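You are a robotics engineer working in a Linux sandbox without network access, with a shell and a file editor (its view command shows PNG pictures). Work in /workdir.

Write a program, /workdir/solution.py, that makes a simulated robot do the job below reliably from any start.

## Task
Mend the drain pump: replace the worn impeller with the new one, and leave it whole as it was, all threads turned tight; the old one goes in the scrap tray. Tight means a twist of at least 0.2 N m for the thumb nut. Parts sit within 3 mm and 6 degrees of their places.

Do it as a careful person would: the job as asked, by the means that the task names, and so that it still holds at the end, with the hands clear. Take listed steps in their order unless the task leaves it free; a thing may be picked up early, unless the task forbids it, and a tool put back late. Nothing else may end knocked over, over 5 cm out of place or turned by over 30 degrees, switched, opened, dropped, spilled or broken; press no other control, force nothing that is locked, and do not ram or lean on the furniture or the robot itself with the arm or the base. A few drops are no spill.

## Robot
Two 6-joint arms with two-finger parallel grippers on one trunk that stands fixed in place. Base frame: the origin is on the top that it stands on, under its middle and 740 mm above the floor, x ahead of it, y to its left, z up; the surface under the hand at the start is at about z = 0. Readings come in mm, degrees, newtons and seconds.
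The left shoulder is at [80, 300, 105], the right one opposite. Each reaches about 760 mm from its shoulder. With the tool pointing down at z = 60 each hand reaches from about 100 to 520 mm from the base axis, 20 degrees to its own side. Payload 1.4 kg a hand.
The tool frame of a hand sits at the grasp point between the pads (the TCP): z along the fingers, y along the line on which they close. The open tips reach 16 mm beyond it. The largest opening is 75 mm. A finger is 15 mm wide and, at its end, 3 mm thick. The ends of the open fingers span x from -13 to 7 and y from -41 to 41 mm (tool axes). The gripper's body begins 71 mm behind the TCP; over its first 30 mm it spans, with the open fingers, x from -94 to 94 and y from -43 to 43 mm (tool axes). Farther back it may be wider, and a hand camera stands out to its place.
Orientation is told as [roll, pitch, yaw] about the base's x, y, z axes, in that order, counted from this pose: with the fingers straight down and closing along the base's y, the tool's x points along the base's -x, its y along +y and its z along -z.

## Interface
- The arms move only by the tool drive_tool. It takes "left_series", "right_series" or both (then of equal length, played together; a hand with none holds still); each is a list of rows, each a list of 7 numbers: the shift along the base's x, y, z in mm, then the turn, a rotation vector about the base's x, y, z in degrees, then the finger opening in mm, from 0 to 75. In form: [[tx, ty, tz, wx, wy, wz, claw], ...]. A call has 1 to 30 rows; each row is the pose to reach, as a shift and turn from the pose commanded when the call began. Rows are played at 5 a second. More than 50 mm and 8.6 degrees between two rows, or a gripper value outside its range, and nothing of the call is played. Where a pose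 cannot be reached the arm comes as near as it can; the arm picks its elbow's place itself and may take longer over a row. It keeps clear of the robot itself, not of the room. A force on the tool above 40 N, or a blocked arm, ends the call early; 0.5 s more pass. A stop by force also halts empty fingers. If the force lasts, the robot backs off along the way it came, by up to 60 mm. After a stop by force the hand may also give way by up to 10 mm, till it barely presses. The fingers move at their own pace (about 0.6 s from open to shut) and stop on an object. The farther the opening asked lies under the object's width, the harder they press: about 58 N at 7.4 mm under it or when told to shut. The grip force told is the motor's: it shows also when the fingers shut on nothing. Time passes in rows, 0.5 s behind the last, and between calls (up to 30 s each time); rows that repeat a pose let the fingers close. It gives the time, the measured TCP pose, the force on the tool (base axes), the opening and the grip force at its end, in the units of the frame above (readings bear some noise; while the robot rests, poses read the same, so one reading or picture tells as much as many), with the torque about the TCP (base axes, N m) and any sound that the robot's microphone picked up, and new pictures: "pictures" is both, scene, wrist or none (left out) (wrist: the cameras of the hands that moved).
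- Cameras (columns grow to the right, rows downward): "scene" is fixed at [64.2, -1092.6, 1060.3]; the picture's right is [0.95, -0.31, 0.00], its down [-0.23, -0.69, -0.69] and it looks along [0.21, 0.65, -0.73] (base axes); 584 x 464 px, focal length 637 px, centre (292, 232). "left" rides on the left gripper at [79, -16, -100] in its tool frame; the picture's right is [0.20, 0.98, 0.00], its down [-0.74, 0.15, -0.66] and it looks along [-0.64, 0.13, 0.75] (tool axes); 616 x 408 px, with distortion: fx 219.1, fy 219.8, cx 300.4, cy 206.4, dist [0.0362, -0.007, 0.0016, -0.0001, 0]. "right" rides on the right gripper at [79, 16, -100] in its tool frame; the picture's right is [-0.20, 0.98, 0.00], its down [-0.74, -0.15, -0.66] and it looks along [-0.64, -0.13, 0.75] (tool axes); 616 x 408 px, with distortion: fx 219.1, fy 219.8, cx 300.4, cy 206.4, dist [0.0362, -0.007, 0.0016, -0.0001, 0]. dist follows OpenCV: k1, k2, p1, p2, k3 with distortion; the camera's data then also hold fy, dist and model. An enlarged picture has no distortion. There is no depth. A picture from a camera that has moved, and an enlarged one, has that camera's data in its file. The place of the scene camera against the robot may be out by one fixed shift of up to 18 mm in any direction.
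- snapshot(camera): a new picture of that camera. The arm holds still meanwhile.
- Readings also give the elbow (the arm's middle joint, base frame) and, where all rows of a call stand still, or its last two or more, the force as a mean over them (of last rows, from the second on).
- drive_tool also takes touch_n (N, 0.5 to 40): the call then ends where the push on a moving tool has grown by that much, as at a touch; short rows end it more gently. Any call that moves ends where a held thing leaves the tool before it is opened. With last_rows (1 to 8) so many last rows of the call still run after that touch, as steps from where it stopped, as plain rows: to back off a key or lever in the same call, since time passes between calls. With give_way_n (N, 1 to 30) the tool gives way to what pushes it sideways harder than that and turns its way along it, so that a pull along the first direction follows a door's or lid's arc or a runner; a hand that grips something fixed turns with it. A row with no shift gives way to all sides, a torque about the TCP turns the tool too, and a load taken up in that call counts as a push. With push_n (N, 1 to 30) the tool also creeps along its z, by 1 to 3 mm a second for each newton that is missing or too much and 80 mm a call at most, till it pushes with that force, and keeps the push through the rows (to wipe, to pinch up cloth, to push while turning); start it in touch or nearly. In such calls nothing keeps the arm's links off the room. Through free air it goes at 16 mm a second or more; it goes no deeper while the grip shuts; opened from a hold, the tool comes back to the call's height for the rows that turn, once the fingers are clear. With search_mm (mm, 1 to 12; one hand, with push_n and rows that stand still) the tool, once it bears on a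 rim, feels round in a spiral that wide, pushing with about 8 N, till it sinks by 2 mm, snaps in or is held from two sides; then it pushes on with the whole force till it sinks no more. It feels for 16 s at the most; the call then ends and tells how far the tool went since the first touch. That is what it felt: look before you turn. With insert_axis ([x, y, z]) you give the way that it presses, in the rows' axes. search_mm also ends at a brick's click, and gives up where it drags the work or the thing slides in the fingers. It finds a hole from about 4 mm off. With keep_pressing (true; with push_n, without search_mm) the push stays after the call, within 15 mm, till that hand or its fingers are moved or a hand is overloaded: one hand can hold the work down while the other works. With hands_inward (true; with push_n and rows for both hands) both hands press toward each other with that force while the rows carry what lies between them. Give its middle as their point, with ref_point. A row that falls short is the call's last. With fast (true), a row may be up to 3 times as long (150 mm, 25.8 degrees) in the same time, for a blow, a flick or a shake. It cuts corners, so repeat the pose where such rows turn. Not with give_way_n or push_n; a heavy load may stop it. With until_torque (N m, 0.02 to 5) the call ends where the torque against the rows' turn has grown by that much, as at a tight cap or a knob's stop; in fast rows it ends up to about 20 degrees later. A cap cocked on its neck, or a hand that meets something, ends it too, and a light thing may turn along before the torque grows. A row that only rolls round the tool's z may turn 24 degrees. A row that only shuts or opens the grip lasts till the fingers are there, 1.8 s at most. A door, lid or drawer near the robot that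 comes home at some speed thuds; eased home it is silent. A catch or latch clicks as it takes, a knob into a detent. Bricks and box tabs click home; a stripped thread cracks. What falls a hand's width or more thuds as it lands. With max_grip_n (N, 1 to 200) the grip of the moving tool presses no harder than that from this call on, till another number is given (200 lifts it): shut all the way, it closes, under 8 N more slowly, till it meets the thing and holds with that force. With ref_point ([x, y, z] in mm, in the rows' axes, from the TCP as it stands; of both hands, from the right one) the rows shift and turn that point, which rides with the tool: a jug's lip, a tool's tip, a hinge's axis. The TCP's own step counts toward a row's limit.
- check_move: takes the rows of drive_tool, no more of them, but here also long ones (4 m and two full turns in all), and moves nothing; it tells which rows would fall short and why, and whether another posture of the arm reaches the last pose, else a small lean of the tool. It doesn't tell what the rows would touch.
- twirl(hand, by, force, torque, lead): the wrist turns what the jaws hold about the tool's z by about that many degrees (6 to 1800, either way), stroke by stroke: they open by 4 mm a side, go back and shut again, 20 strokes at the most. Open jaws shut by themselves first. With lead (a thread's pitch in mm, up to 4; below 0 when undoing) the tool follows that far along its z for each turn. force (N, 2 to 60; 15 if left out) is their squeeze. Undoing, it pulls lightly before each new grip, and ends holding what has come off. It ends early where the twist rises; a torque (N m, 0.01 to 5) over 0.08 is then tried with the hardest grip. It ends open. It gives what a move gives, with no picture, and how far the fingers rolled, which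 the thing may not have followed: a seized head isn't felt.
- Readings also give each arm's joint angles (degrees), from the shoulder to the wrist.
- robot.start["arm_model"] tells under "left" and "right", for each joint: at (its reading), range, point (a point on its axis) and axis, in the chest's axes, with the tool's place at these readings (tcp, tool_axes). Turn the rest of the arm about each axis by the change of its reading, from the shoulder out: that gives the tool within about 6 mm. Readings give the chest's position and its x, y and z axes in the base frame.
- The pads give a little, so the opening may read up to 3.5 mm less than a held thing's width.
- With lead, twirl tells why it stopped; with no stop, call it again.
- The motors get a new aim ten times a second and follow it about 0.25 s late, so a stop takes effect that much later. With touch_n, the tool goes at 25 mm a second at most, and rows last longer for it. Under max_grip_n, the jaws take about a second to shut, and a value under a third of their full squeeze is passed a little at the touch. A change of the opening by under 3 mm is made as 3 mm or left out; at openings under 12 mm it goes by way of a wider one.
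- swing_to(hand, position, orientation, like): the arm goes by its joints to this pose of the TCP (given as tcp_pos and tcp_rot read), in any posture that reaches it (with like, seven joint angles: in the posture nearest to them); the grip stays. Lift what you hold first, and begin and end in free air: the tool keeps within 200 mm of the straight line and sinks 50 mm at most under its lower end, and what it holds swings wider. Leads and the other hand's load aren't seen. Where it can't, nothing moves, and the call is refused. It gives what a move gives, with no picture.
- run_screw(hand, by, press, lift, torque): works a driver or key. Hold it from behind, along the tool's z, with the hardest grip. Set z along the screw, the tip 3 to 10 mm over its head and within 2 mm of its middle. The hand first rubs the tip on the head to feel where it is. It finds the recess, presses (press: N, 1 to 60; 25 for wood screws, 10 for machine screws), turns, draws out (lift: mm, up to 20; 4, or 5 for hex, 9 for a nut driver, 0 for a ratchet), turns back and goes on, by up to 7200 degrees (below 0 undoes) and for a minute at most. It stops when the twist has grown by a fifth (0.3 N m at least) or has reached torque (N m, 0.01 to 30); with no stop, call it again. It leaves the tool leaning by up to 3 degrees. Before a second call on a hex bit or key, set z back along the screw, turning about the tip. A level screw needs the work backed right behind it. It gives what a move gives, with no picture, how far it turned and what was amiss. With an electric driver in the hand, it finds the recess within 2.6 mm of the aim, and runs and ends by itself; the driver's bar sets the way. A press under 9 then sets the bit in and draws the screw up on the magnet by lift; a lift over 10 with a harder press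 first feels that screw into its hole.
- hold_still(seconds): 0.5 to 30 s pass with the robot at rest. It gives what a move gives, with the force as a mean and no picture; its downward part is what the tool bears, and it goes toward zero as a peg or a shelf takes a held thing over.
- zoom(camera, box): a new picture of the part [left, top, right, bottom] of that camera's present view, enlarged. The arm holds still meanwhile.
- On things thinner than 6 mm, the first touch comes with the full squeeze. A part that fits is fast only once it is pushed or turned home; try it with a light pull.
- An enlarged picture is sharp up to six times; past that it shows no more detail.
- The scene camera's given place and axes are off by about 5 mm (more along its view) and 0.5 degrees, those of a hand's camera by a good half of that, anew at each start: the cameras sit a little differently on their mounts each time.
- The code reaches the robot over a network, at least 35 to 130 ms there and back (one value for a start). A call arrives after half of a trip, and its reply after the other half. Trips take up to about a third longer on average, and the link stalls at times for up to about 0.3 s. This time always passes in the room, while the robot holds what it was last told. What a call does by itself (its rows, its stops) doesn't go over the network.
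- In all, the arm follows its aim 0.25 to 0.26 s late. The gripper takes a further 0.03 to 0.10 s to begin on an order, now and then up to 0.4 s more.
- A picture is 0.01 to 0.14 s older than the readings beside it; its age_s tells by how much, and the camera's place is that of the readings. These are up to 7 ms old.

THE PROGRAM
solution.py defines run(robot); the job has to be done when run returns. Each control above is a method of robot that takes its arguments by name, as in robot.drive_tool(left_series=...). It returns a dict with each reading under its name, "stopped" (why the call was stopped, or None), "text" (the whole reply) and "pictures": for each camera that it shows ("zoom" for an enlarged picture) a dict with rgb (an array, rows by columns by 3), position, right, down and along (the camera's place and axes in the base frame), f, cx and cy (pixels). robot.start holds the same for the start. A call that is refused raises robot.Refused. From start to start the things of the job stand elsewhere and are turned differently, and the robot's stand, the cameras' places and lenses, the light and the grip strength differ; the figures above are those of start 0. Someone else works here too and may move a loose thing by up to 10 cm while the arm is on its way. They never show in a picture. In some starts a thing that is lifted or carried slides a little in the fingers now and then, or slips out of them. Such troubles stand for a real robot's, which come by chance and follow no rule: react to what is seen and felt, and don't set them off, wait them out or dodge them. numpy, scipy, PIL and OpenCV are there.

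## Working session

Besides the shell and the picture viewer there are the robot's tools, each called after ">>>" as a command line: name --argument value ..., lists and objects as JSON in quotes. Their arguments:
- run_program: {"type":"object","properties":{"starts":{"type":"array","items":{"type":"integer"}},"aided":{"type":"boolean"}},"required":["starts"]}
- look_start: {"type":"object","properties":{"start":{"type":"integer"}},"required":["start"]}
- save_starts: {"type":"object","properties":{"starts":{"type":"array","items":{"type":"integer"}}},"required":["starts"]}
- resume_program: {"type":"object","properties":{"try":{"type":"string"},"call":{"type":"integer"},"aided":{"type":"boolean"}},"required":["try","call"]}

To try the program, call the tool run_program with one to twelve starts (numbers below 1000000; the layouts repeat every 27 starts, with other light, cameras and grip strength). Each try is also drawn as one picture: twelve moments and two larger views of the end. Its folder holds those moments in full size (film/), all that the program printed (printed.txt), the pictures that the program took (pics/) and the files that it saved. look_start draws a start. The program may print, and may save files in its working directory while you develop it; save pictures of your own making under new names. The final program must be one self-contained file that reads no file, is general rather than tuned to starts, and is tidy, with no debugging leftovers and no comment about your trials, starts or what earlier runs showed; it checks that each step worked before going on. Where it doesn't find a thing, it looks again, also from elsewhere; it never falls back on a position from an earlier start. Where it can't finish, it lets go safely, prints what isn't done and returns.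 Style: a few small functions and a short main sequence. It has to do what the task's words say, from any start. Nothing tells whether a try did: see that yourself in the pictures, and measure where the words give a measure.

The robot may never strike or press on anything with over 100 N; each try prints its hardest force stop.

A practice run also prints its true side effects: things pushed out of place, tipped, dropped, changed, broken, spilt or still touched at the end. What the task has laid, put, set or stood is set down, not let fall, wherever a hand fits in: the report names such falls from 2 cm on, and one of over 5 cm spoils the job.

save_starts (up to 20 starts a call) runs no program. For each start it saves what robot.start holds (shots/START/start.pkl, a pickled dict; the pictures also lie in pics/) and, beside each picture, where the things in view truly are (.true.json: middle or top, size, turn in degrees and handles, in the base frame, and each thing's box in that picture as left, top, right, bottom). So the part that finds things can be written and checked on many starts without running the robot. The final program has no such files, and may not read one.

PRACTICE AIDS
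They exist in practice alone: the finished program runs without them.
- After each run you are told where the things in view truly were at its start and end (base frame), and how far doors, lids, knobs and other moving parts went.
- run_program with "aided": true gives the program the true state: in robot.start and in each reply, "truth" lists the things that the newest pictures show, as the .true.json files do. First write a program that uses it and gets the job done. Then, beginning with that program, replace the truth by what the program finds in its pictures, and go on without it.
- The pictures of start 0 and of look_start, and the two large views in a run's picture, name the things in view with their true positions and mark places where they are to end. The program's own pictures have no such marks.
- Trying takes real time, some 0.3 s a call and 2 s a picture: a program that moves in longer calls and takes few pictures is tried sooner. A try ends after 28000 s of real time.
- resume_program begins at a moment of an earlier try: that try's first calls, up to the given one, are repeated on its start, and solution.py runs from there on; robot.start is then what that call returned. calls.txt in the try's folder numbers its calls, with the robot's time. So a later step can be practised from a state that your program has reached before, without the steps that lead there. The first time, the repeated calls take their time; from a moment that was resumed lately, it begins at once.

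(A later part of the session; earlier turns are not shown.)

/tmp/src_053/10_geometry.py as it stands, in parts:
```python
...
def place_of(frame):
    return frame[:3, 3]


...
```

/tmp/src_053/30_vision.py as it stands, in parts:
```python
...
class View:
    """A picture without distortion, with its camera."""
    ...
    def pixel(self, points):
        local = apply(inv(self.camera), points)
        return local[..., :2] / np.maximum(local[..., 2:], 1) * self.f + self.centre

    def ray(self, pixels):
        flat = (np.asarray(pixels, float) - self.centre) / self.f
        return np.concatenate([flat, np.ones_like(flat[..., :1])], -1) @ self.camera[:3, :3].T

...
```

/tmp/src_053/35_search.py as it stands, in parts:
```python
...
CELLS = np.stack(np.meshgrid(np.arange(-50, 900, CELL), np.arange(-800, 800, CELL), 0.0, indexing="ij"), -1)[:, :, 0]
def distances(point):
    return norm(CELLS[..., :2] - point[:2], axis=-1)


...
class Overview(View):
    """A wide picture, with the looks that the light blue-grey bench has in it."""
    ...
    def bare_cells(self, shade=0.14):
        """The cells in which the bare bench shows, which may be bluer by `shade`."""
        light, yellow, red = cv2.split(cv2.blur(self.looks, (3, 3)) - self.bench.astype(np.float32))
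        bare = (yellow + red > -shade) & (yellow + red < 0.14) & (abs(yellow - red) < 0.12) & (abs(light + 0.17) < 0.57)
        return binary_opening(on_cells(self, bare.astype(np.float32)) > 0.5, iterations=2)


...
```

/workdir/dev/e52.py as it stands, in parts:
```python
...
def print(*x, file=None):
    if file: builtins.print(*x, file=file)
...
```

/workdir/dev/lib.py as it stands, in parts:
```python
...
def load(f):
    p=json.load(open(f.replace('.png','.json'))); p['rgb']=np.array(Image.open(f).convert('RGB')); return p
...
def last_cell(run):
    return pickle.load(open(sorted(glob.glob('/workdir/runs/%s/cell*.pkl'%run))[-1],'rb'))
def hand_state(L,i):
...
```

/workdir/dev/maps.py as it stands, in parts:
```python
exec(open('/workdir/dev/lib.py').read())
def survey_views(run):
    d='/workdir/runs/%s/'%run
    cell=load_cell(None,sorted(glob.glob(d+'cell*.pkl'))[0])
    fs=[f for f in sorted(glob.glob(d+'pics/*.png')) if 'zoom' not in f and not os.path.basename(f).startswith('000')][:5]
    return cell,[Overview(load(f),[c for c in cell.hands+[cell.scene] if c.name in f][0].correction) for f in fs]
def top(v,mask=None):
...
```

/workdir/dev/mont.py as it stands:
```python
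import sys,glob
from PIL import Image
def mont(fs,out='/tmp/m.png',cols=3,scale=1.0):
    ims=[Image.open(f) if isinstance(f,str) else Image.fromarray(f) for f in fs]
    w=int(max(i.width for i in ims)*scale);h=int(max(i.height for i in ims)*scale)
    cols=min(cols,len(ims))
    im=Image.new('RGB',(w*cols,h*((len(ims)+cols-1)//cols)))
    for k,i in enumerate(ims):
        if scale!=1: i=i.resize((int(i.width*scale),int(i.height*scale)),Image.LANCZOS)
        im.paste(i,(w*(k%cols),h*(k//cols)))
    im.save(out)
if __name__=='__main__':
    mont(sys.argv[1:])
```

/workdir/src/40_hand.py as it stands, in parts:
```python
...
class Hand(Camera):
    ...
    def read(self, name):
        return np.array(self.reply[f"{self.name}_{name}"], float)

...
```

>>> run_program --starts '[2035,2036,2037,2038,2039,2040,2041,2042,2043,2044,2045,2046]'

```text
start 2035: the program ran to its end; ended at 1295 s after 919 calls; force stops 2, the hardest at 41 N; side effects: none; picture: runs/054_start2035/film.png
truly, at the start (base frame, mm): drain pump motor middle [302.0, 135.0, 51.0], turned 21.0 degrees; new impeller middle [458.0, 190.0, 12.0], turned 178.0 degrees; pump cover middle [304.0, 132.0, 96.0], turned 21.0 degrees; thumb nut middle [282.0, 187.0, 99.0], turned 21.0 degrees; thumb nut middle [267.0, 91.0, 99.0], turned 21.0 degrees; thumb nut middle [358.0, 127.0, 99.0], turned 21.0 degrees; pump scrap top [224.0, -88.0, 4.0], turned -29.0 degrees; leaflet middle [379.0, 359.0, 133.0], turned -2.0 degrees; scrap tray middle [224.0, -88.0, 14.0], turned -29.0 degrees
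truly, at the end (base frame, mm): drain pump motor middle [300.0, 135.0, 51.0], turned 22.0 degrees; new impeller middle [300.0, 135.0, 82.0], turned -160.0 degrees; pump cover middle [302.0, 133.0, 96.0], turned 22.0 degrees; thumb nut middle [279.0, 187.0, 99.0], turned -64.0 degrees; thumb nut middle [266.0, 91.0, 99.0], turned 68.0 degrees; thumb nut middle [356.0, 128.0, 99.0], turned 130.0 degrees; worn impeller middle [224.0, -89.0, 16.0], turned 2.0 degrees; pump scrap top [224.0, -88.0, 4.0], turned -29.0 degrees; leaflet middle [385.0, 404.0, 133.0], turned 0.0 degrees; scrap tray middle [224.0, -88.0, 14.0], turned -29.0 degrees
Could not park the thumb nut: something lies where the thumb nut was to go.
Could not park the thumb nut: something is in the way of the left hand.
Could not park the thumb nut: the left arm stopped (stopped in row 6 (left hand): the force on the tool passed its limit at 41 N (the readings are from after the stop); the commanded pose is now the measured one).
Could not park the thumb nut: the left arm stopped (stopped in row 15 (left hand): the force on the tool passed its limit at 40 N (the readings are from after the stop); the commanded pose is now the measured one).
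Could not mount the cover: the cover does not go home.
A thumb nut is tight, at 0.39 N m.
A thumb nut is tight, at 0.41 N m.
A thumb nut is tight, at 0.40 N m.
The pump is mended.

start 2036: the program ran to its end; ended at 1156 s after 763 calls; force stops 0; side effects: none; picture: runs/054_start2036/film.png
truly, at the start (base frame, mm): drain pump motor middle [389.0, -287.0, 51.0], turned -89.0 degrees; new impeller middle [415.0, -478.0, 12.0], turned -22.0 degrees; pump cover middle [385.0, -287.0, 96.0], turned -89.0 degrees; thumb nut middle [445.0, -286.0, 99.0], turned -89.0 degrees; thumb nut middle [360.0, -239.0, 99.0], turned -89.0 degrees; thumb nut middle [361.0, -336.0, 99.0], turned -89.0 degrees; worn impeller middle [389.0, -287.0, 82.0], turned -89.0 degrees; pump scrap top [365.0, -61.0, 4.0], turned -81.0 degrees; coiled drain hose middle [460.0, 210.0, 39.0], turned -90.0 degrees; scrap tray middle [365.0, -61.0, 14.0], turned -81.0 degrees; leaflet middle [708.0, -359.0, 133.0], turned -94.0 degrees
truly, at the end (base frame, mm): drain pump motor middle [385.0, -283.0, 51.0], turned -93.0 degrees; pump cover middle [382.0, -283.0, 96.0], turned -93.0 degrees; thumb nut middle [441.0, -286.0, 99.0], turned -34.0 degrees; thumb nut middle [360.0, -233.0, 99.0], turned -175.0 degrees; thumb nut middle [355.0, -330.0, 99.0], turned -31.0 degrees; worn impeller middle [370.0, -62.0, 16.0], turned -81.0 degrees; pump scrap top [365.0, -61.0, 4.0], turned -81.0 degrees; coiled drain hose middle [460.0, 210.0, 39.0], turned -90.0 degrees; scrap tray middle [365.0, -61.0, 14.0], turned -81.0 degrees
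A thumb nut is tight, at 0.40 N m.
A thumb nut is tight, at 0.42 N m.
A thumb nut is tight, at 0.40 N m.
The pump is mended.

start 2037: the program ran to its end; ended at 1319 s after 840 calls; force stops 0; side effects: none; picture: runs/054_start2037/film.png
truly, at the start (base frame, mm): drain pump motor middle [240.0, -88.0, 51.0], turned -55.0 degrees; new impeller middle [366.0, -333.0, 12.0], turned -79.0 degrees; pump cover middle [237.0, -90.0, 96.0], turned -55.0 degrees; thumb nut middle [286.0, -56.0, 99.0], turned -55.0 degrees; thumb nut middle [189.0, -64.0, 99.0], turned -55.0 degrees; thumb nut middle [245.0, -144.0, 99.0], turned -55.0 degrees; pump scrap top [475.0, -25.0, 4.0], turned -69.0 degrees; coiled drain hose middle [460.0, 410.0, 39.0], turned -90.0 degrees; scrap tray middle [475.0, -25.0, 14.0], turned -69.0 degrees; leaflet middle [692.0, -130.0, 133.0], turned -96.0 degrees; tool case middle [470.0, -630.0, 58.0], turned -2.0 degrees
truly, at the end (base frame, mm): drain pump motor middle [235.0, -94.0, 51.0], turned -60.0 degrees; new impeller middle [235.0, -94.0, 82.0], turned -60.0 degrees; pump cover middle [231.0, -95.0, 96.0], turned -60.0 degrees; thumb nut middle [283.0, -66.0, 99.0], turned -1.0 degrees; thumb nut middle [186.0, -66.0, 99.0], turned 153.0 degrees; worn impeller middle [474.0, -29.0, 16.0], turned -99.0 degrees; pump scrap top [475.0, -25.0, 4.0], turned -69.0 degrees; coiled drain hose middle [460.0, 410.0, 39.0], turned -90.0 degrees
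A thumb nut is tight, at 0.41 N m.
Could not mount the thumb nut: the thumb nut is the other way round.
Could not mount the thumb nut: the thumb nut is the other way round.
A thumb nut is tight, at 0.43 N m.
A thumb nut is tight, at 0.40 N m.
The pump is mended.

start 2038: the program ran to its end; ended at 1203 s after 745 calls; force stops 0; side effects: none; picture: runs/054_start2038/film.png
truly, at the start (base frame, mm): drain pump motor middle [202.0, 23.0, 51.0], turned -162.0 degrees; new impeller middle [167.0, -186.0, 12.0], turned 140.0 degrees; pump cover middle [201.0, 26.0, 96.0], turned -162.0 degrees; thumb nut middle [220.0, -30.0, 99.0], turned -162.0 degrees; thumb nut middle [239.0, 65.0, 99.0], turned -162.0 degrees; thumb nut middle [147.0, 34.0, 99.0], turned -162.0 degrees; pump scrap top [425.0, 126.0, 4.0], turned -120.0 degrees; leaflet middle [425.0, -332.0, 133.0], turned -126.0 degrees; scrap tray middle [425.0, 126.0, 14.0], turned -120.0 degrees; coiled drain hose middle [686.0, 247.0, 39.0], turned -135.0 degrees; tool case middle [-42.0, -495.0, 58.0], turned -47.0 degrees
truly, at the end (base frame, mm): drain pump motor middle [199.0, 29.0, 51.0], turned -163.0 degrees; pump cover middle [199.0, 33.0, 96.0], turned -163.0 degrees; thumb nut middle [216.0, -24.0, 99.0], turned -122.0 degrees; thumb nut middle [237.0, 70.0, 99.0], turned -96.0 degrees; thumb nut middle [145.0, 42.0, 99.0], turned -126.0 degrees; worn impeller middle [427.0, 125.0, 16.0], turned -121.0 degrees; pump scrap top [425.0, 126.0, 4.0], turned -120.0 degrees; leaflet middle [425.0, -332.0, 133.0], turned -126.0 degrees; scrap tray middle [425.0, 126.0, 14.0], turned -120.0 degrees
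A thumb nut is tight, at 0.42 N m.
A thumb nut is tight, at 0.41 N m.
A thumb nut is tight, at 0.43 N m.
The pump is mended.

start 2039: the program ran to its end; ended at 1274 s after 793 calls; force stops 0; side effects: none; picture: runs/054_start2039/film.png
truly, at the start (base frame, mm): drain pump motor middle [368.0, -318.0, 51.0], turned -118.0 degrees; new impeller middle [419.0, -577.0, 12.0], turned 163.0 degrees; pump cover middle [365.0, -317.0, 96.0], turned -118.0 degrees; thumb nut middle [418.0, -344.0, 99.0], turned -118.0 degrees; thumb nut middle [366.0, -262.0, 99.0], turned -118.0 degrees; thumb nut middle [321.0, -348.0, 99.0], turned -118.0 degrees; pump scrap top [307.0, -112.0, 4.0], turned -121.0 degrees; coiled drain hose middle [460.0, 210.0, 39.0], turned -90.0 degrees; tool case middle [470.0, -830.0, 58.0], turned -2.0 degrees; scrap tray middle [307.0, -112.0, 14.0], turned -121.0 degrees
truly, at the end (base frame, mm): drain pump motor middle [368.0, -317.0, 51.0], turned -118.0 degrees; new impeller middle [368.0, -316.0, 82.0], turned -178.0 degrees; pump cover middle [365.0, -314.0, 96.0], turned -118.0 degrees; thumb nut middle [418.0, -343.0, 99.0], turned -126.0 degrees; thumb nut middle [366.0, -261.0, 99.0], turned -63.0 degrees; thumb nut middle [321.0, -346.0, 99.0], turned -57.0 degrees; worn impeller middle [306.0, -112.0, 16.0], turned -62.0 degrees; pump scrap top [307.0, -112.0, 4.0], turned -121.0 degrees; coiled drain hose middle [460.0, 210.0, 39.0], turned -90.0 degrees
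Could not mount the cover: the cover is not where it should be.
A thumb nut is tight, at 0.39 N m.
A thumb nut is tight, at 0.39 N m.
A thumb nut is tight, at 0.44 N m.
The pump is mended.

start 2040: the program ran to its end; ended at 1143 s after 743 calls; force stops 0; side effects: none; picture: runs/054_start2040/film.png
truly, at the start (base frame, mm): drain pump motor middle [211.0, -102.0, 51.0], turned -82.0 degrees; new impeller middle [243.0, -465.0, 12.0], turned -163.0 degrees; pump cover middle [207.0, -102.0, 96.0], turned -82.0 degrees; thumb nut middle [266.0, -94.0, 99.0], turned -82.0 degrees; thumb nut middle [177.0, -57.0, 99.0], turned -82.0 degrees; thumb nut middle [189.0, -153.0, 99.0], turned -82.0 degrees; pump scrap top [387.0, -217.0, 4.0], turned -20.0 degrees; coiled drain hose middle [360.0, 310.0, 39.0], turned -90.0 degrees; scrap tray middle [387.0, -217.0, 14.0], turned -20.0 degrees; leaflet middle [600.0, -229.0, 133.0], turned -86.0 degrees; tool case middle [370.0, -730.0, 58.0], turned -2.0 degrees
truly, at the end (base frame, mm): drain pump motor middle [210.0, -104.0, 51.0], turned -82.0 degrees; new impeller middle [210.0, -104.0, 82.0], turned -22.0 degrees; pump cover middle [205.0, -105.0, 96.0], turned -82.0 degrees; thumb nut middle [265.0, -96.0, 99.0], turned -58.0 degrees; thumb nut middle [175.0, -60.0, 99.0], turned 171.0 degrees; thumb nut middle [189.0, -156.0, 99.0], turned -69.0 degrees; worn impeller middle [384.0, -216.0, 16.0], turned -51.0 degrees; pump scrap top [387.0, -217.0, 4.0], turned -20.0 degrees; coiled drain hose middle [360.0, 310.0, 39.0], turned -90.0 degrees; scrap tray middle [387.0, -217.0, 14.0], turned -20.0 degrees; leaflet middle [600.0, -229.0, 133.0], turned -86.0 degrees
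Could not park the thumb nut: the right arm stopped (stopped in row 5 (right hand): the held thing left the tool; the commanded pose is now the measured one).
A thumb nut is tight, at 0.43 N m.
A thumb nut is tight, at 0.39 N m.
A thumb nut is tight, at 0.41 N m.
The pump is mended.

start 2041: the program ran to its end; ended at 1233 s after 784 calls; force stops 0; side effects: none; picture: runs/054_start2041/film.png
truly, at the start (base frame, mm): drain pump motor middle [234.0, -61.0, 51.0], turned 17.0 degrees; new impeller middle [458.0, 137.0, 12.0], turned 107.0 degrees; pump cover middle [235.0, -64.0, 96.0], turned 17.0 degrees; thumb nut middle [218.0, -7.0, 99.0], turned 17.0 degrees; thumb nut middle [196.0, -102.0, 99.0], turned 17.0 degrees; thumb nut middle [289.0, -74.0, 99.0], turned 17.0 degrees; pump scrap top [302.0, 163.0, 4.0], turned 19.0 degrees; leaflet middle [382.0, 382.0, 133.0], turned 2.0 degrees; scrap tray middle [302.0, 163.0, 14.0], turned 19.0 degrees
truly, at the end (base frame, mm): drain pump motor middle [234.0, -61.0, 51.0], turned 17.0 degrees; new impeller middle [234.0, -61.0, 82.0], turned 74.0 degrees; pump cover middle [235.0, -65.0, 96.0], turned 16.0 degrees; thumb nut middle [218.0, -8.0, 99.0], turned -110.0 degrees; thumb nut middle [195.0, -102.0, 99.0], turned 120.0 degrees; thumb nut middle [288.0, -74.0, 99.0], turned -47.0 degrees; worn impeller middle [301.0, 164.0, 16.0], turned 20.0 degrees; pump scrap top [302.0, 163.0, 4.0], turned 19.0 degrees; leaflet middle [382.0, 382.0, 133.0], turned 2.0 degrees; scrap tray middle [302.0, 163.0, 14.0], turned 19.0 degrees
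A thumb nut is tight, at 0.41 N m.
Could not mount the thumb nut: the thumb nut is not where it should be.
A thumb nut is tight, at 0.43 N m.
A thumb nut is tight, at 0.43 N m.
The pump is mended.

start 2042: the program ran to its end; ended at 1153 s after 726 calls; force stops 0; side effects: none; picture: runs/054_start2042/film.png
truly, at the start (base frame, mm): drain pump motor middle [329.0, -281.0, 51.0], turned -96.0 degrees; new impeller middle [310.0, -444.0, 12.0], turned -39.0 degrees; pump cover middle [326.0, -281.0, 96.0], turned -96.0 degrees; thumb nut middle [385.0, -287.0, 99.0], turned -96.0 degrees; thumb nut middle [307.0, -230.0, 99.0], turned -96.0 degrees; thumb nut middle [296.0, -326.0, 99.0], turned -96.0 degrees; pump scrap top [397.0, -58.0, 4.0], turned -94.0 degrees; coiled drain hose middle [460.0, 210.0, 39.0], turned -90.0 degrees; scrap tray middle [397.0, -58.0, 14.0], turned -94.0 degrees; leaflet middle [622.0, -405.0, 133.0], turned -102.0 degrees
truly, at the end (base frame, mm): drain pump motor middle [320.0, -275.0, 51.0], turned -101.0 degrees; new impeller middle [320.0, -275.0, 82.0], turned -41.0 degrees; pump cover middle [316.0, -274.0, 96.0], turned -101.0 degrees; thumb nut middle [375.0, -286.0, 99.0], turned -55.0 degrees; thumb nut middle [302.0, -222.0, 99.0], turned -124.0 degrees; thumb nut middle [283.0, -317.0, 99.0], turned -9.0 degrees; worn impeller middle [397.0, -61.0, 16.0], turned -63.0 degrees; pump scrap top [397.0, -58.0, 4.0], turned -94.0 degrees; coiled drain hose middle [460.0, 210.0, 39.0], turned -90.0 degrees; scrap tray middle [397.0, -58.0, 14.0], turned -94.0 degrees
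A thumb nut is tight, at 0.39 N m.
A thumb nut is tight, at 0.45 N m.
A thumb nut is tight, at 0.39 N m.
The pump is mended.

start 2043: the program ran to its end; ended at 1210 s after 769 calls; force stops 0; side effects: none; picture: runs/054_start2043/film.png
truly, at the start (base frame, mm): drain pump motor middle [238.0, -155.0, 51.0], turned -87.0 degrees; new impeller middle [360.0, -432.0, 12.0], turned 119.0 degrees; pump cover middle [234.0, -155.0, 96.0], turned -87.0 degrees; thumb nut middle [293.0, -152.0, 99.0], turned -87.0 degrees; thumb nut middle [207.0, -108.0, 99.0], turned -87.0 degrees; thumb nut middle [212.0, -205.0, 99.0], turned -87.0 degrees; pump scrap top [441.0, -242.0, 4.0], turned 107.0 degrees; coiled drain hose middle [410.0, 310.0, 39.0], turned -90.0 degrees; scrap tray middle [441.0, -242.0, 14.0], turned 107.0 degrees; leaflet middle [672.0, -241.0, 133.0], turned -90.0 degrees; tool case middle [420.0, -730.0, 58.0], turned -2.0 degrees
truly, at the end (base frame, mm): drain pump motor middle [235.0, -157.0, 51.0], turned -87.0 degrees; new impeller middle [235.0, -157.0, 82.0], turned -149.0 degrees; pump cover middle [231.0, -156.0, 96.0], turned -87.0 degrees; thumb nut middle [291.0, -154.0, 99.0], turned -137.0 degrees; thumb nut middle [204.0, -110.0, 99.0], turned 157.0 degrees; thumb nut middle [209.0, -207.0, 99.0], turned -166.0 degrees; worn impeller middle [439.0, -244.0, 16.0], turned -103.0 degrees; pump scrap top [441.0, -242.0, 4.0], turned 107.0 degrees; coiled drain hose middle [410.0, 310.0, 39.0], turned -90.0 degrees; scrap tray middle [441.0, -242.0, 14.0], turned 107.0 degrees
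A thumb nut is tight, at 0.46 N m.
A thumb nut is tight, at 0.39 N m.
A thumb nut is tight, at 0.39 N m.
The pump is mended.

start 2044: the program ran to its end; ended at 1217 s after 829 calls; force stops 0; side effects: none; picture: runs/054_start2044/film.png
truly, at the start (base frame, mm): drain pump motor middle [345.0, -144.0, 51.0], turned -149.0 degrees; new impeller middle [300.0, 79.0, 12.0], turned 113.0 degrees; pump cover middle [343.0, -141.0, 96.0], turned -149.0 degrees; thumb nut middle [374.0, -192.0, 99.0], turned -149.0 degrees; thumb nut middle [372.0, -95.0, 99.0], turned -149.0 degrees; thumb nut middle [289.0, -145.0, 99.0], turned -149.0 degrees; worn impeller middle [345.0, -144.0, 82.0], turned -149.0 degrees; pump scrap top [567.0, 34.0, 4.0], turned 97.0 degrees; leaflet middle [352.0, -363.0, 133.0], turned -179.0 degrees; scrap tray middle [567.0, 34.0, 14.0], turned 97.0 degrees
truly, at the end (base frame, mm): drain pump motor middle [346.0, -143.0, 51.0], turned -149.0 degrees; new impeller middle [346.0, -143.0, 82.0], turned 91.0 degrees; pump cover middle [344.0, -140.0, 96.0], turned -148.0 degrees; thumb nut middle [375.0, -191.0, 99.0], turned -107.0 degrees; thumb nut middle [373.0, -94.0, 99.0], turned 140.0 degrees; thumb nut middle [290.0, -144.0, 99.0], turned 107.0 degrees; worn impeller middle [565.0, 33.0, 16.0], turned -113.0 degrees; pump scrap top [567.0, 34.0, 4.0], turned 97.0 degrees; leaflet middle [352.0, -363.0, 133.0], turned -179.0 degrees
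A thumb nut is tight, at 0.40 N m.
A thumb nut is tight, at 0.39 N m.
A thumb nut is tight, at 0.40 N m.
The pump is mended.

start 2045: the program ran to its end; ended at 1201 s after 757 calls; force stops 0; side effects: none; picture: runs/054_start2045/film.png
truly, at the start (base frame, mm): drain pump motor middle [316.0, -333.0, 51.0], turned -137.0 degrees; new impeller middle [333.0, -496.0, 12.0], turned 73.0 degrees; pump cover middle [314.0, -330.0, 96.0], turned -137.0 degrees; thumb nut middle [354.0, -374.0, 99.0], turned -137.0 degrees; thumb nut middle [333.0, -279.0, 99.0], turned -137.0 degrees; thumb nut middle [262.0, -345.0, 99.0], turned -137.0 degrees; worn impeller middle [316.0, -333.0, 82.0], turned -137.0 degrees; pump scrap top [341.0, -94.0, 4.0], turned -59.0 degrees; coiled drain hose middle [460.0, 210.0, 39.0], turned -90.0 degrees; scrap tray middle [341.0, -94.0, 14.0], turned -59.0 degrees; leaflet middle [670.0, -339.0, 133.0], turned -79.0 degrees
truly, at the end (base frame, mm): drain pump motor middle [316.0, -332.0, 51.0], turned -137.0 degrees; pump cover middle [314.0, -328.0, 96.0], turned -138.0 degrees; thumb nut middle [354.0, -373.0, 99.0], turned 15.0 degrees; thumb nut middle [333.0, -278.0, 99.0], turned 109.0 degrees; thumb nut middle [261.0, -344.0, 99.0], turned 101.0 degrees; worn impeller middle [340.0, -95.0, 16.0], turned -89.0 degrees; pump scrap top [341.0, -94.0, 4.0], turned -59.0 degrees; coiled drain hose middle [460.0, 210.0, 39.0], turned -90.0 degrees; scrap tray middle [341.0, -94.0, 14.0], turned -59.0 degrees
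A thumb nut is tight, at 0.39 N m.
A thumb nut is tight, at 0.42 N m.
A thumb nut is tight, at 0.45 N m.
The pump is mended.

start 2046: the program ran to its end; ended at 1514 s after 1004 calls; force stops 0; side effects: none; picture: runs/054_start2046/film.png
truly, at the start (base frame, mm): drain pump motor middle [353.0, 137.0, 51.0], turned -2.0 degrees; new impeller middle [342.0, -22.0, 12.0], turned -67.0 degrees; pump cover middle [353.0, 133.0, 96.0], turned -2.0 degrees; thumb nut middle [355.0, 193.0, 99.0], turned -2.0 degrees; thumb nut middle [304.0, 110.0, 99.0], turned -2.0 degrees; thumb nut middle [401.0, 107.0, 99.0], turned -2.0 degrees; pump scrap top [160.0, 101.0, 4.0], turned -23.0 degrees; leaflet middle [458.0, 343.0, 133.0], turned -4.0 degrees; scrap tray middle [160.0, 101.0, 14.0], turned -23.0 degrees
truly, at the end (base frame, mm): drain pump motor middle [353.0, 136.0, 51.0], turned -1.0 degrees; pump cover middle [353.0, 133.0, 96.0], turned -1.0 degrees; thumb nut middle [354.0, 192.0, 99.0], turned -78.0 degrees; thumb nut middle [304.0, 109.0, 99.0], turned 40.0 degrees; thumb nut middle [401.0, 107.0, 99.0], turned -17.0 degrees; worn impeller middle [161.0, 99.0, 16.0], turned -53.0 degrees; pump scrap top [160.0, 101.0, 4.0], turned -23.0 degrees; leaflet middle [458.0, 343.0, 133.0], turned -4.0 degrees; scrap tray middle [160.0, 101.0, 14.0], turned -23.0 degrees
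Could not mount the cover: the cover is not where it should be.
A thumb nut is tight, at 0.44 N m.
A thumb nut is tight, at 0.41 N m.
Could not mount the thumb nut: the left arm stopped (stopped in row 4 (left hand): the held thing left the tool; the commanded pose is now the measured one).
Could not mount the thumb nut: the hand does not come to rest where it should.
Could not mount the thumb nut: the hand does not come to rest where it should.
Could not mount the thumb nut: the hand does not come to rest where it should.
Could not mount the thumb nut: the hand does not come to rest where it should.
A thumb nut is tight, at 0.45 N m.
The pump is mended.
```

```bash
cd /workdir; awk '/^STEP park/{n++} n>=1{print}' runs/054_start2035/log.txt | grep -vE '^(  stroke|   creep)' | grep -nE '^(STEP|TROUBLE|  !!| aside| travel|  covered| tumble)' | head -30 | cut -c1-200
```

```text
1:STEP park thumb nut call 36 100
3: travel left level 160 [287.  183.1 149.6] [-27.4  -4.9 100.9  72.7  90.2  -0.1]
65: aside 0 0.0 [395. 250.   0.]
66: travel left level 170 [400.5 253.6  64.1] [ -8.   15.   98.6  55.4  93.  -10.3]
68:  covered 45 57 57
69:TROUBLE something lies where the thumb nut was to go
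72:STEP park thumb nut call 82 308
73: aside 0 0.0 [350. 310.   0.]
74: travel left level 90 [355.6 306.5  64.1] [ -0.2   4.6 110.7  58.5  80.5  61.5]
76:  covered 0 57 57
79:TROUBLE something is in the way of the left hand
82:STEP park thumb nut call 88 321
83: aside 0 0.0 [280. 400.   0.]
84: travel left level 150 [280.3 400.1  62.6] [ 26.9  -5.6 121.1  60.8  99.2 -68. ]
86:  !! 90 169.4 l 6 [299.5 392.1 163.3] lag [18.9 -4.5 92.2] F [-1.8 -2.6  1.7] T [30 25  1] gap 24.8 55.4  stopped in row 6 (left hand): the force on the tool passed its limit at 41 N (the readings 
87:TROUBLE the left arm stopped (stopped in row 6 (left hand): the force on the tool passed its limit at 41 N (the readings are from after the stop); the commanded pose is now the measured one)
90:STEP park thumb nut call 92 334
91: aside 0 0.0 [170.  30.   0.]
92: travel left level 160 [169.8  29.8  62.6] [-67.5   5.1 110.7  54.4  91.8  -9.9]
94:  covered 0 57 57
108:STEP park thumb nut call 107 355
110: travel left level 160 [266.5  84.6 150.9] [-46.4   4.6  91.1  73.1  90.5  -0.2]
190: aside 0 0.0 [165.  80.   0.]
191: travel left level 170 [164.6  83.5  62.6] [-63.9  -5.6 121.4  54.8  91.   -5.9]
193:  covered 0 57 57
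206:STEP park thumb nut call 177 550
208: travel left level 160 [357.5 113.7 151.2] [-31.6  16.2  77.2  74.9  89.    0.3]
271: aside 0 0.0 [340. 390.   0.]
272: travel left level 170 [340.3 396.5  64.1] [ 19.6   5.3 110.1  55.9  97.3 -37.3]
273:  !! 220 416.7 l 15 [348.5 383.8 156.1] lag [10.2 -9.5 83.5] F [-1.2 -2.5  0. ] T [10 10  0] gap 24.8 56.3  stopped in row 15 (left hand): the force on the tool passed its limit at 40 N (the readi
```

View /workdir/runs/054_start2035/film.png

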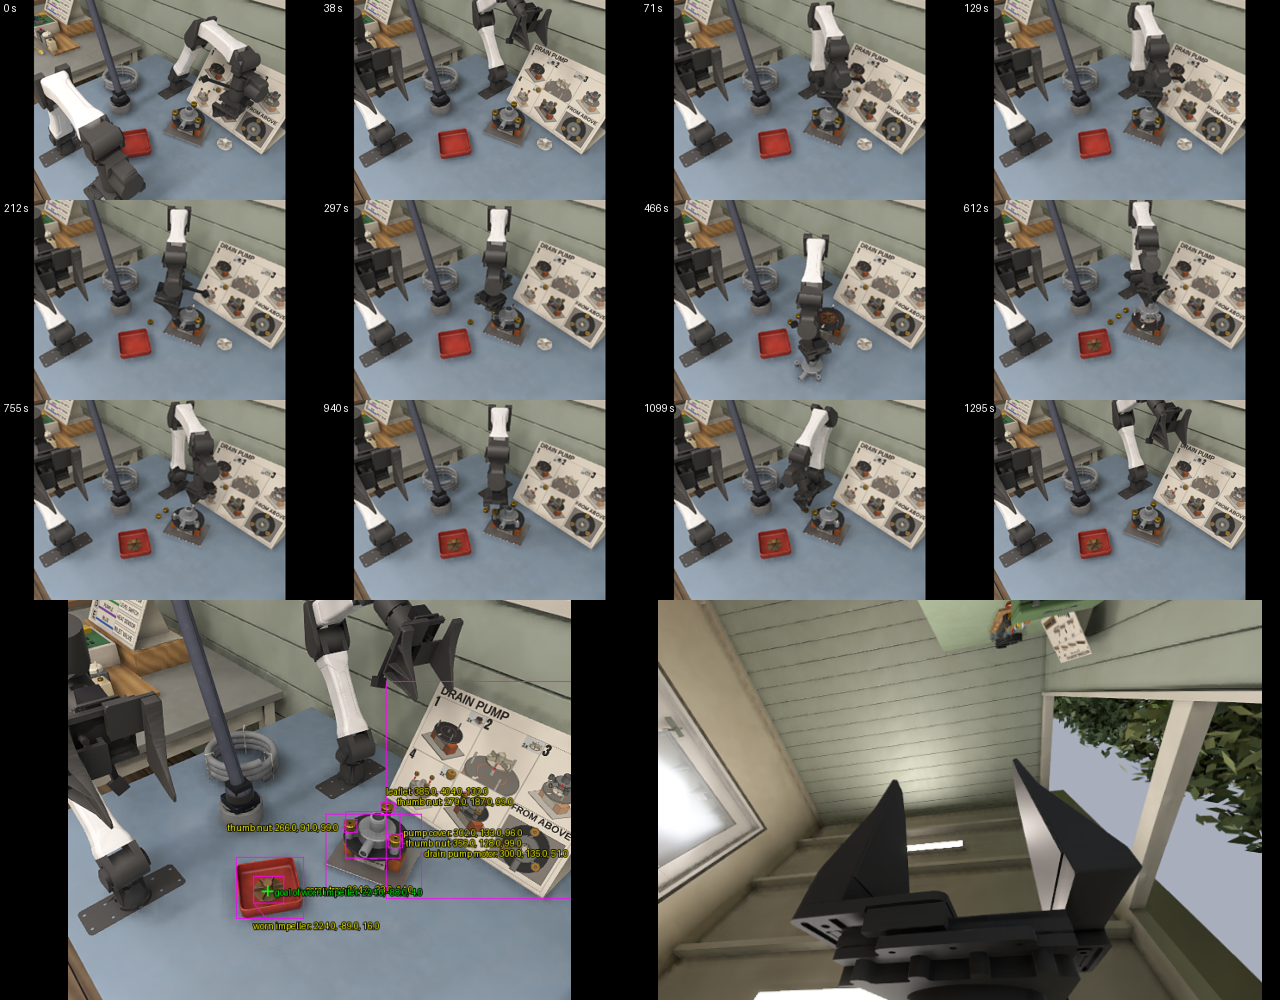

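```bash
cd /workdir && cat dev/maps.py | head -30; ls runs/054_start2035/pics | grep -v 'zoom\|json' | sort -n | head -14 | tr '\n' ' '; cat > /tmp/t19.py <<'E'
exec(open('/workdir/dev/lib.py').read())
run=sys.argv[1]
data=pickle.load(open(sorted(glob.glob('/workdir/runs/%s/cell*.pkl'%run))[0],'rb'))
fs=[f for f in sorted(glob.glob('/workdir/runs/%s/pics/*.png'%run), key=lambda f:int(os.path.basename(f).split('_')[0])) if 'zoom' not in f and 0<int(os.path.basename(f).split('_')[0])<36]
ims=[]; n=0
for f in fs:
    cam=os.path.basename(f).split('_')[1][:-4]
    if cam=='scene':
        n+=1
        if n not in (1,): continue
    v=Overview(load(f),data['cams'][['left','right','scene'].index(cam)]['correction'])
    b=v.bare_cells(); im=v.rgb.copy(); print(f[-14:],v.bench*100)
    if cam!='scene': b&=distances(place_of(v.camera))<400
    for u in v.pixel(CELLS[::2,::2][b[::2,::2]]): cv2.circle(im,(int(u[0]),int(u[1])),1,(0,255,0),-1)
    ims.append(cv2.resize(im,(584,420)))
mont(ims,cols=3)
E
python3 /tmp/t19.py 054_start2035
```

```text
exec(open('/workdir/dev/lib.py').read())
def survey_views(run):
    d='/workdir/runs/%s/'%run
    cell=load_cell(None,sorted(glob.glob(d+'cell*.pkl'))[0])
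    fs=[f for f in sorted(glob.glob(d+'pics/*.png')) if 'zoom' not in f and not os.path.basename(f).startswith('000')][:5]
    return cell,[Overview(load(f),[c for c in cell.hands+[cell.scene] if c.name in f][0].correction) for f in fs]
def top(v,mask=None):
    im=on_cells(v,v.rgb).copy()
    if mask is not None: im[mask]=(im[mask]*.6+np.array([100,0,100])).astype(np.uint8)
    return cv2.resize(im[::-1,::-1],None,fx=2,fy=2,interpolation=cv2.INTER_NEAREST)
if __name__=='__main__':
    cell,vs=survey_views(sys.argv[1])
    ims=[top(v,v.bare_cells()) for v in vs]+[top(vs[-1],cell.bare)]
    mont(ims,cols=3)
000_left.png 000_right.png 000_scene.png 010_left.png 013_scene.png 016_left.png 021_scene.png 027_right.png 028_scene.png 031_right.png 032_scene.png 035_scene.png 036_scene.png 098_left.png s/010_left.png [546.4   3.7  -2.2]
/013_scene.png [500.   -7.3 -10.9]
s/016_left.png [524.4 -14.8 -19.5]
/027_right.png [508.4  -7.5  -9.7]
/031_right.png [507.6  -7.3  -9.4]
```

View /tmp/m.png

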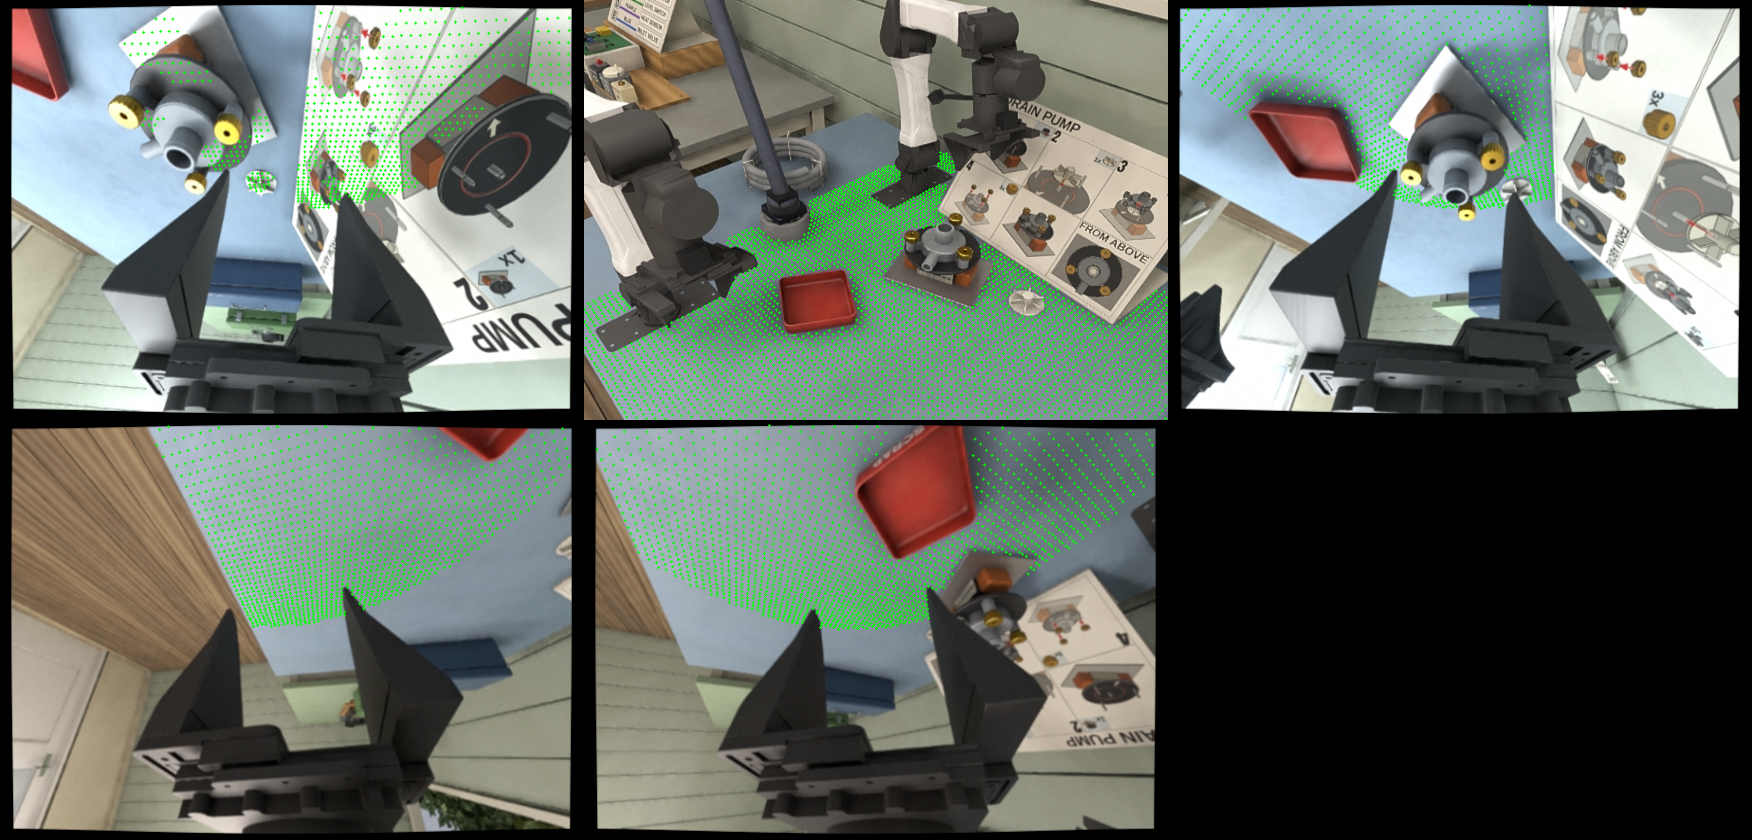

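```bash
cd /workdir && cat > /tmp/t20.py <<'E'
exec(open('/workdir/dev/lib.py').read())
from multiprocessing import Pool
def samples(f):
    try:
        v=View(load(f))
    except Exception: return None
    rays, eye = v.ray(np.mgrid[:v.size[0]:5, :v.size[1]:5].T), place_of(v.camera)
    ground = eye - rays * eye[2] / np.minimum(rays[..., 2:], -1e-6)
    return f, v.looks[::5, ::5][(abs(ground - (360, 0, 0)) < (400, 700, 1)).all(-1)].astype(np.float16)
fs=[]
for run in sorted(glob.glob('/workdir/runs/04[1-9]_start*')+glob.glob('/workdir/runs/05*_start*')):
    g=[f for f in sorted(glob.glob(run+'/pics/*.png'), key=lambda f:int(os.path.basename(f).split('_')[0])) if 'zoom' not in f and int(os.path.basename(f).split('_')[0])>0]
    hands=[f for f in g if 'scene' not in f]; fs+=hands[:10]+[f for f in g if 'scene' in f][:1]
with Pool(6) as p: R=[r for r in p.map(samples,fs) if r]
pickle.dump(R,open('/tmp/samples.pkl','wb')); print(len(R))
E
python3 /tmp/t20.py; cat > /tmp/t21.py <<'E'
exec(open('/workdir/dev/lib.py').read())
R=pickle.load(open('/tmp/samples.pkl','rb'))
def shift(looks,b,spreads):
    for s in spreads:
        alike = looks[norm((looks - b) * (0.3, 1, 1), axis=1) < s]; b = np.median(np.vstack([alike, b]), 0)
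    return b
def old(l): return shift(l,np.array([5.0,-.06,-.11]),(0.22, 0.17, 0.13, 0.13))
def new(l,pc=15,lo=4.6):
    k=l[l[:,0]>lo]
    if len(k)<5: return old(l)
    blue=k[:,1]+k[:,2]
    return shift(l,np.median(k[blue<=np.percentile(blue,2*pc)],0),(0.13,)*3)
O=np.array([old(l.astype(float)) for f,l in R])
print(np.percentile(O,[0,1,10,50,90,99,100],axis=0)*100)
for pc,lo in ((15,4.6),(10,4.6),(15,4.4)):
    N=np.array([new(l.astype(float),pc,lo) for f,l in R]); d=norm((N-O)*(.3,1,1),axis=1)
    print(pc,lo,(d>.03).sum(),(d>.06).sum())
    if (pc,lo)==(15,4.6):
        for i in np.argsort(-d)[:14]: print('  ',R[i][0][14:],len(R[i][1]),O[i]*100,N[i]*100)
E
python3 /tmp/t21.py
```

```text
948
[[471.1 -21.  -29.2]
 [477.5 -18.  -22.1]
 [486.7 -13.6 -17.2]
 [502.   -7.9 -11.6]
 [518.   -2.9  -7.1]
 [529.9   0.1  -2.8]
 [546.5   4.5  -1.6]]
15 4.6 4 4
   054_start2035/pics/103_left.png 7454 [528.9   4.5  -1.8] [525.8 -14.5 -18.9]
   054_start2035/pics/098_left.png 6890 [536.3   3.8  -1.7] [520.7 -14.4 -18.1]
   054_start2043/pics/010_left.png 5295 [485.9  -2.4 -13.9] [498.4 -20.8 -29.4]
   054_start2035/pics/010_left.png 5688 [546.5   3.6  -2.2] [541.  -13.8 -18.2]
   042_start173/pics/291_right.png 6495 [484.   -7.5  -8.6] [484.8  -7.5  -8.6]
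   041_start5/pics/332_right.png 4704 [504.3  -8.6 -15.6] [504.7  -8.7 -15.6]
   041_start164/pics/011_scene.png 7158 [521.9   0.2  -7.4] [521.5   0.2  -7.4]
   044_start2009/pics/010_left.png 5280 [513.7 -10.3 -17.7] [514.1 -10.3 -17.8]
   043_start79/pics/310_right.png 5042 [508.2  -8.7 -13.7] [508.6  -8.7 -13.7]
   048_start2009/pics/574_left.png 5332 [503.9 -10.8 -18.1] [504.3 -10.8 -18.1]
   044_start2006/pics/316_right.png 7167 [476.2  -2.4 -12.5] [476.6  -2.4 -12.5]
   047_start2009/pics/573_left.png 5301 [504.3 -10.1 -17.7] [504.7 -10.1 -17.7]
   043_start177/pics/111_right.png 7315 [504.3  -7.2 -14.4] [504.7  -7.2 -14.4]
   041_start76/pics/010_left.png 5326 [510.2 -12.  -10.7] [510.5 -12.  -10.7]
10 4.6 4 4
15 4.4 4 4
```

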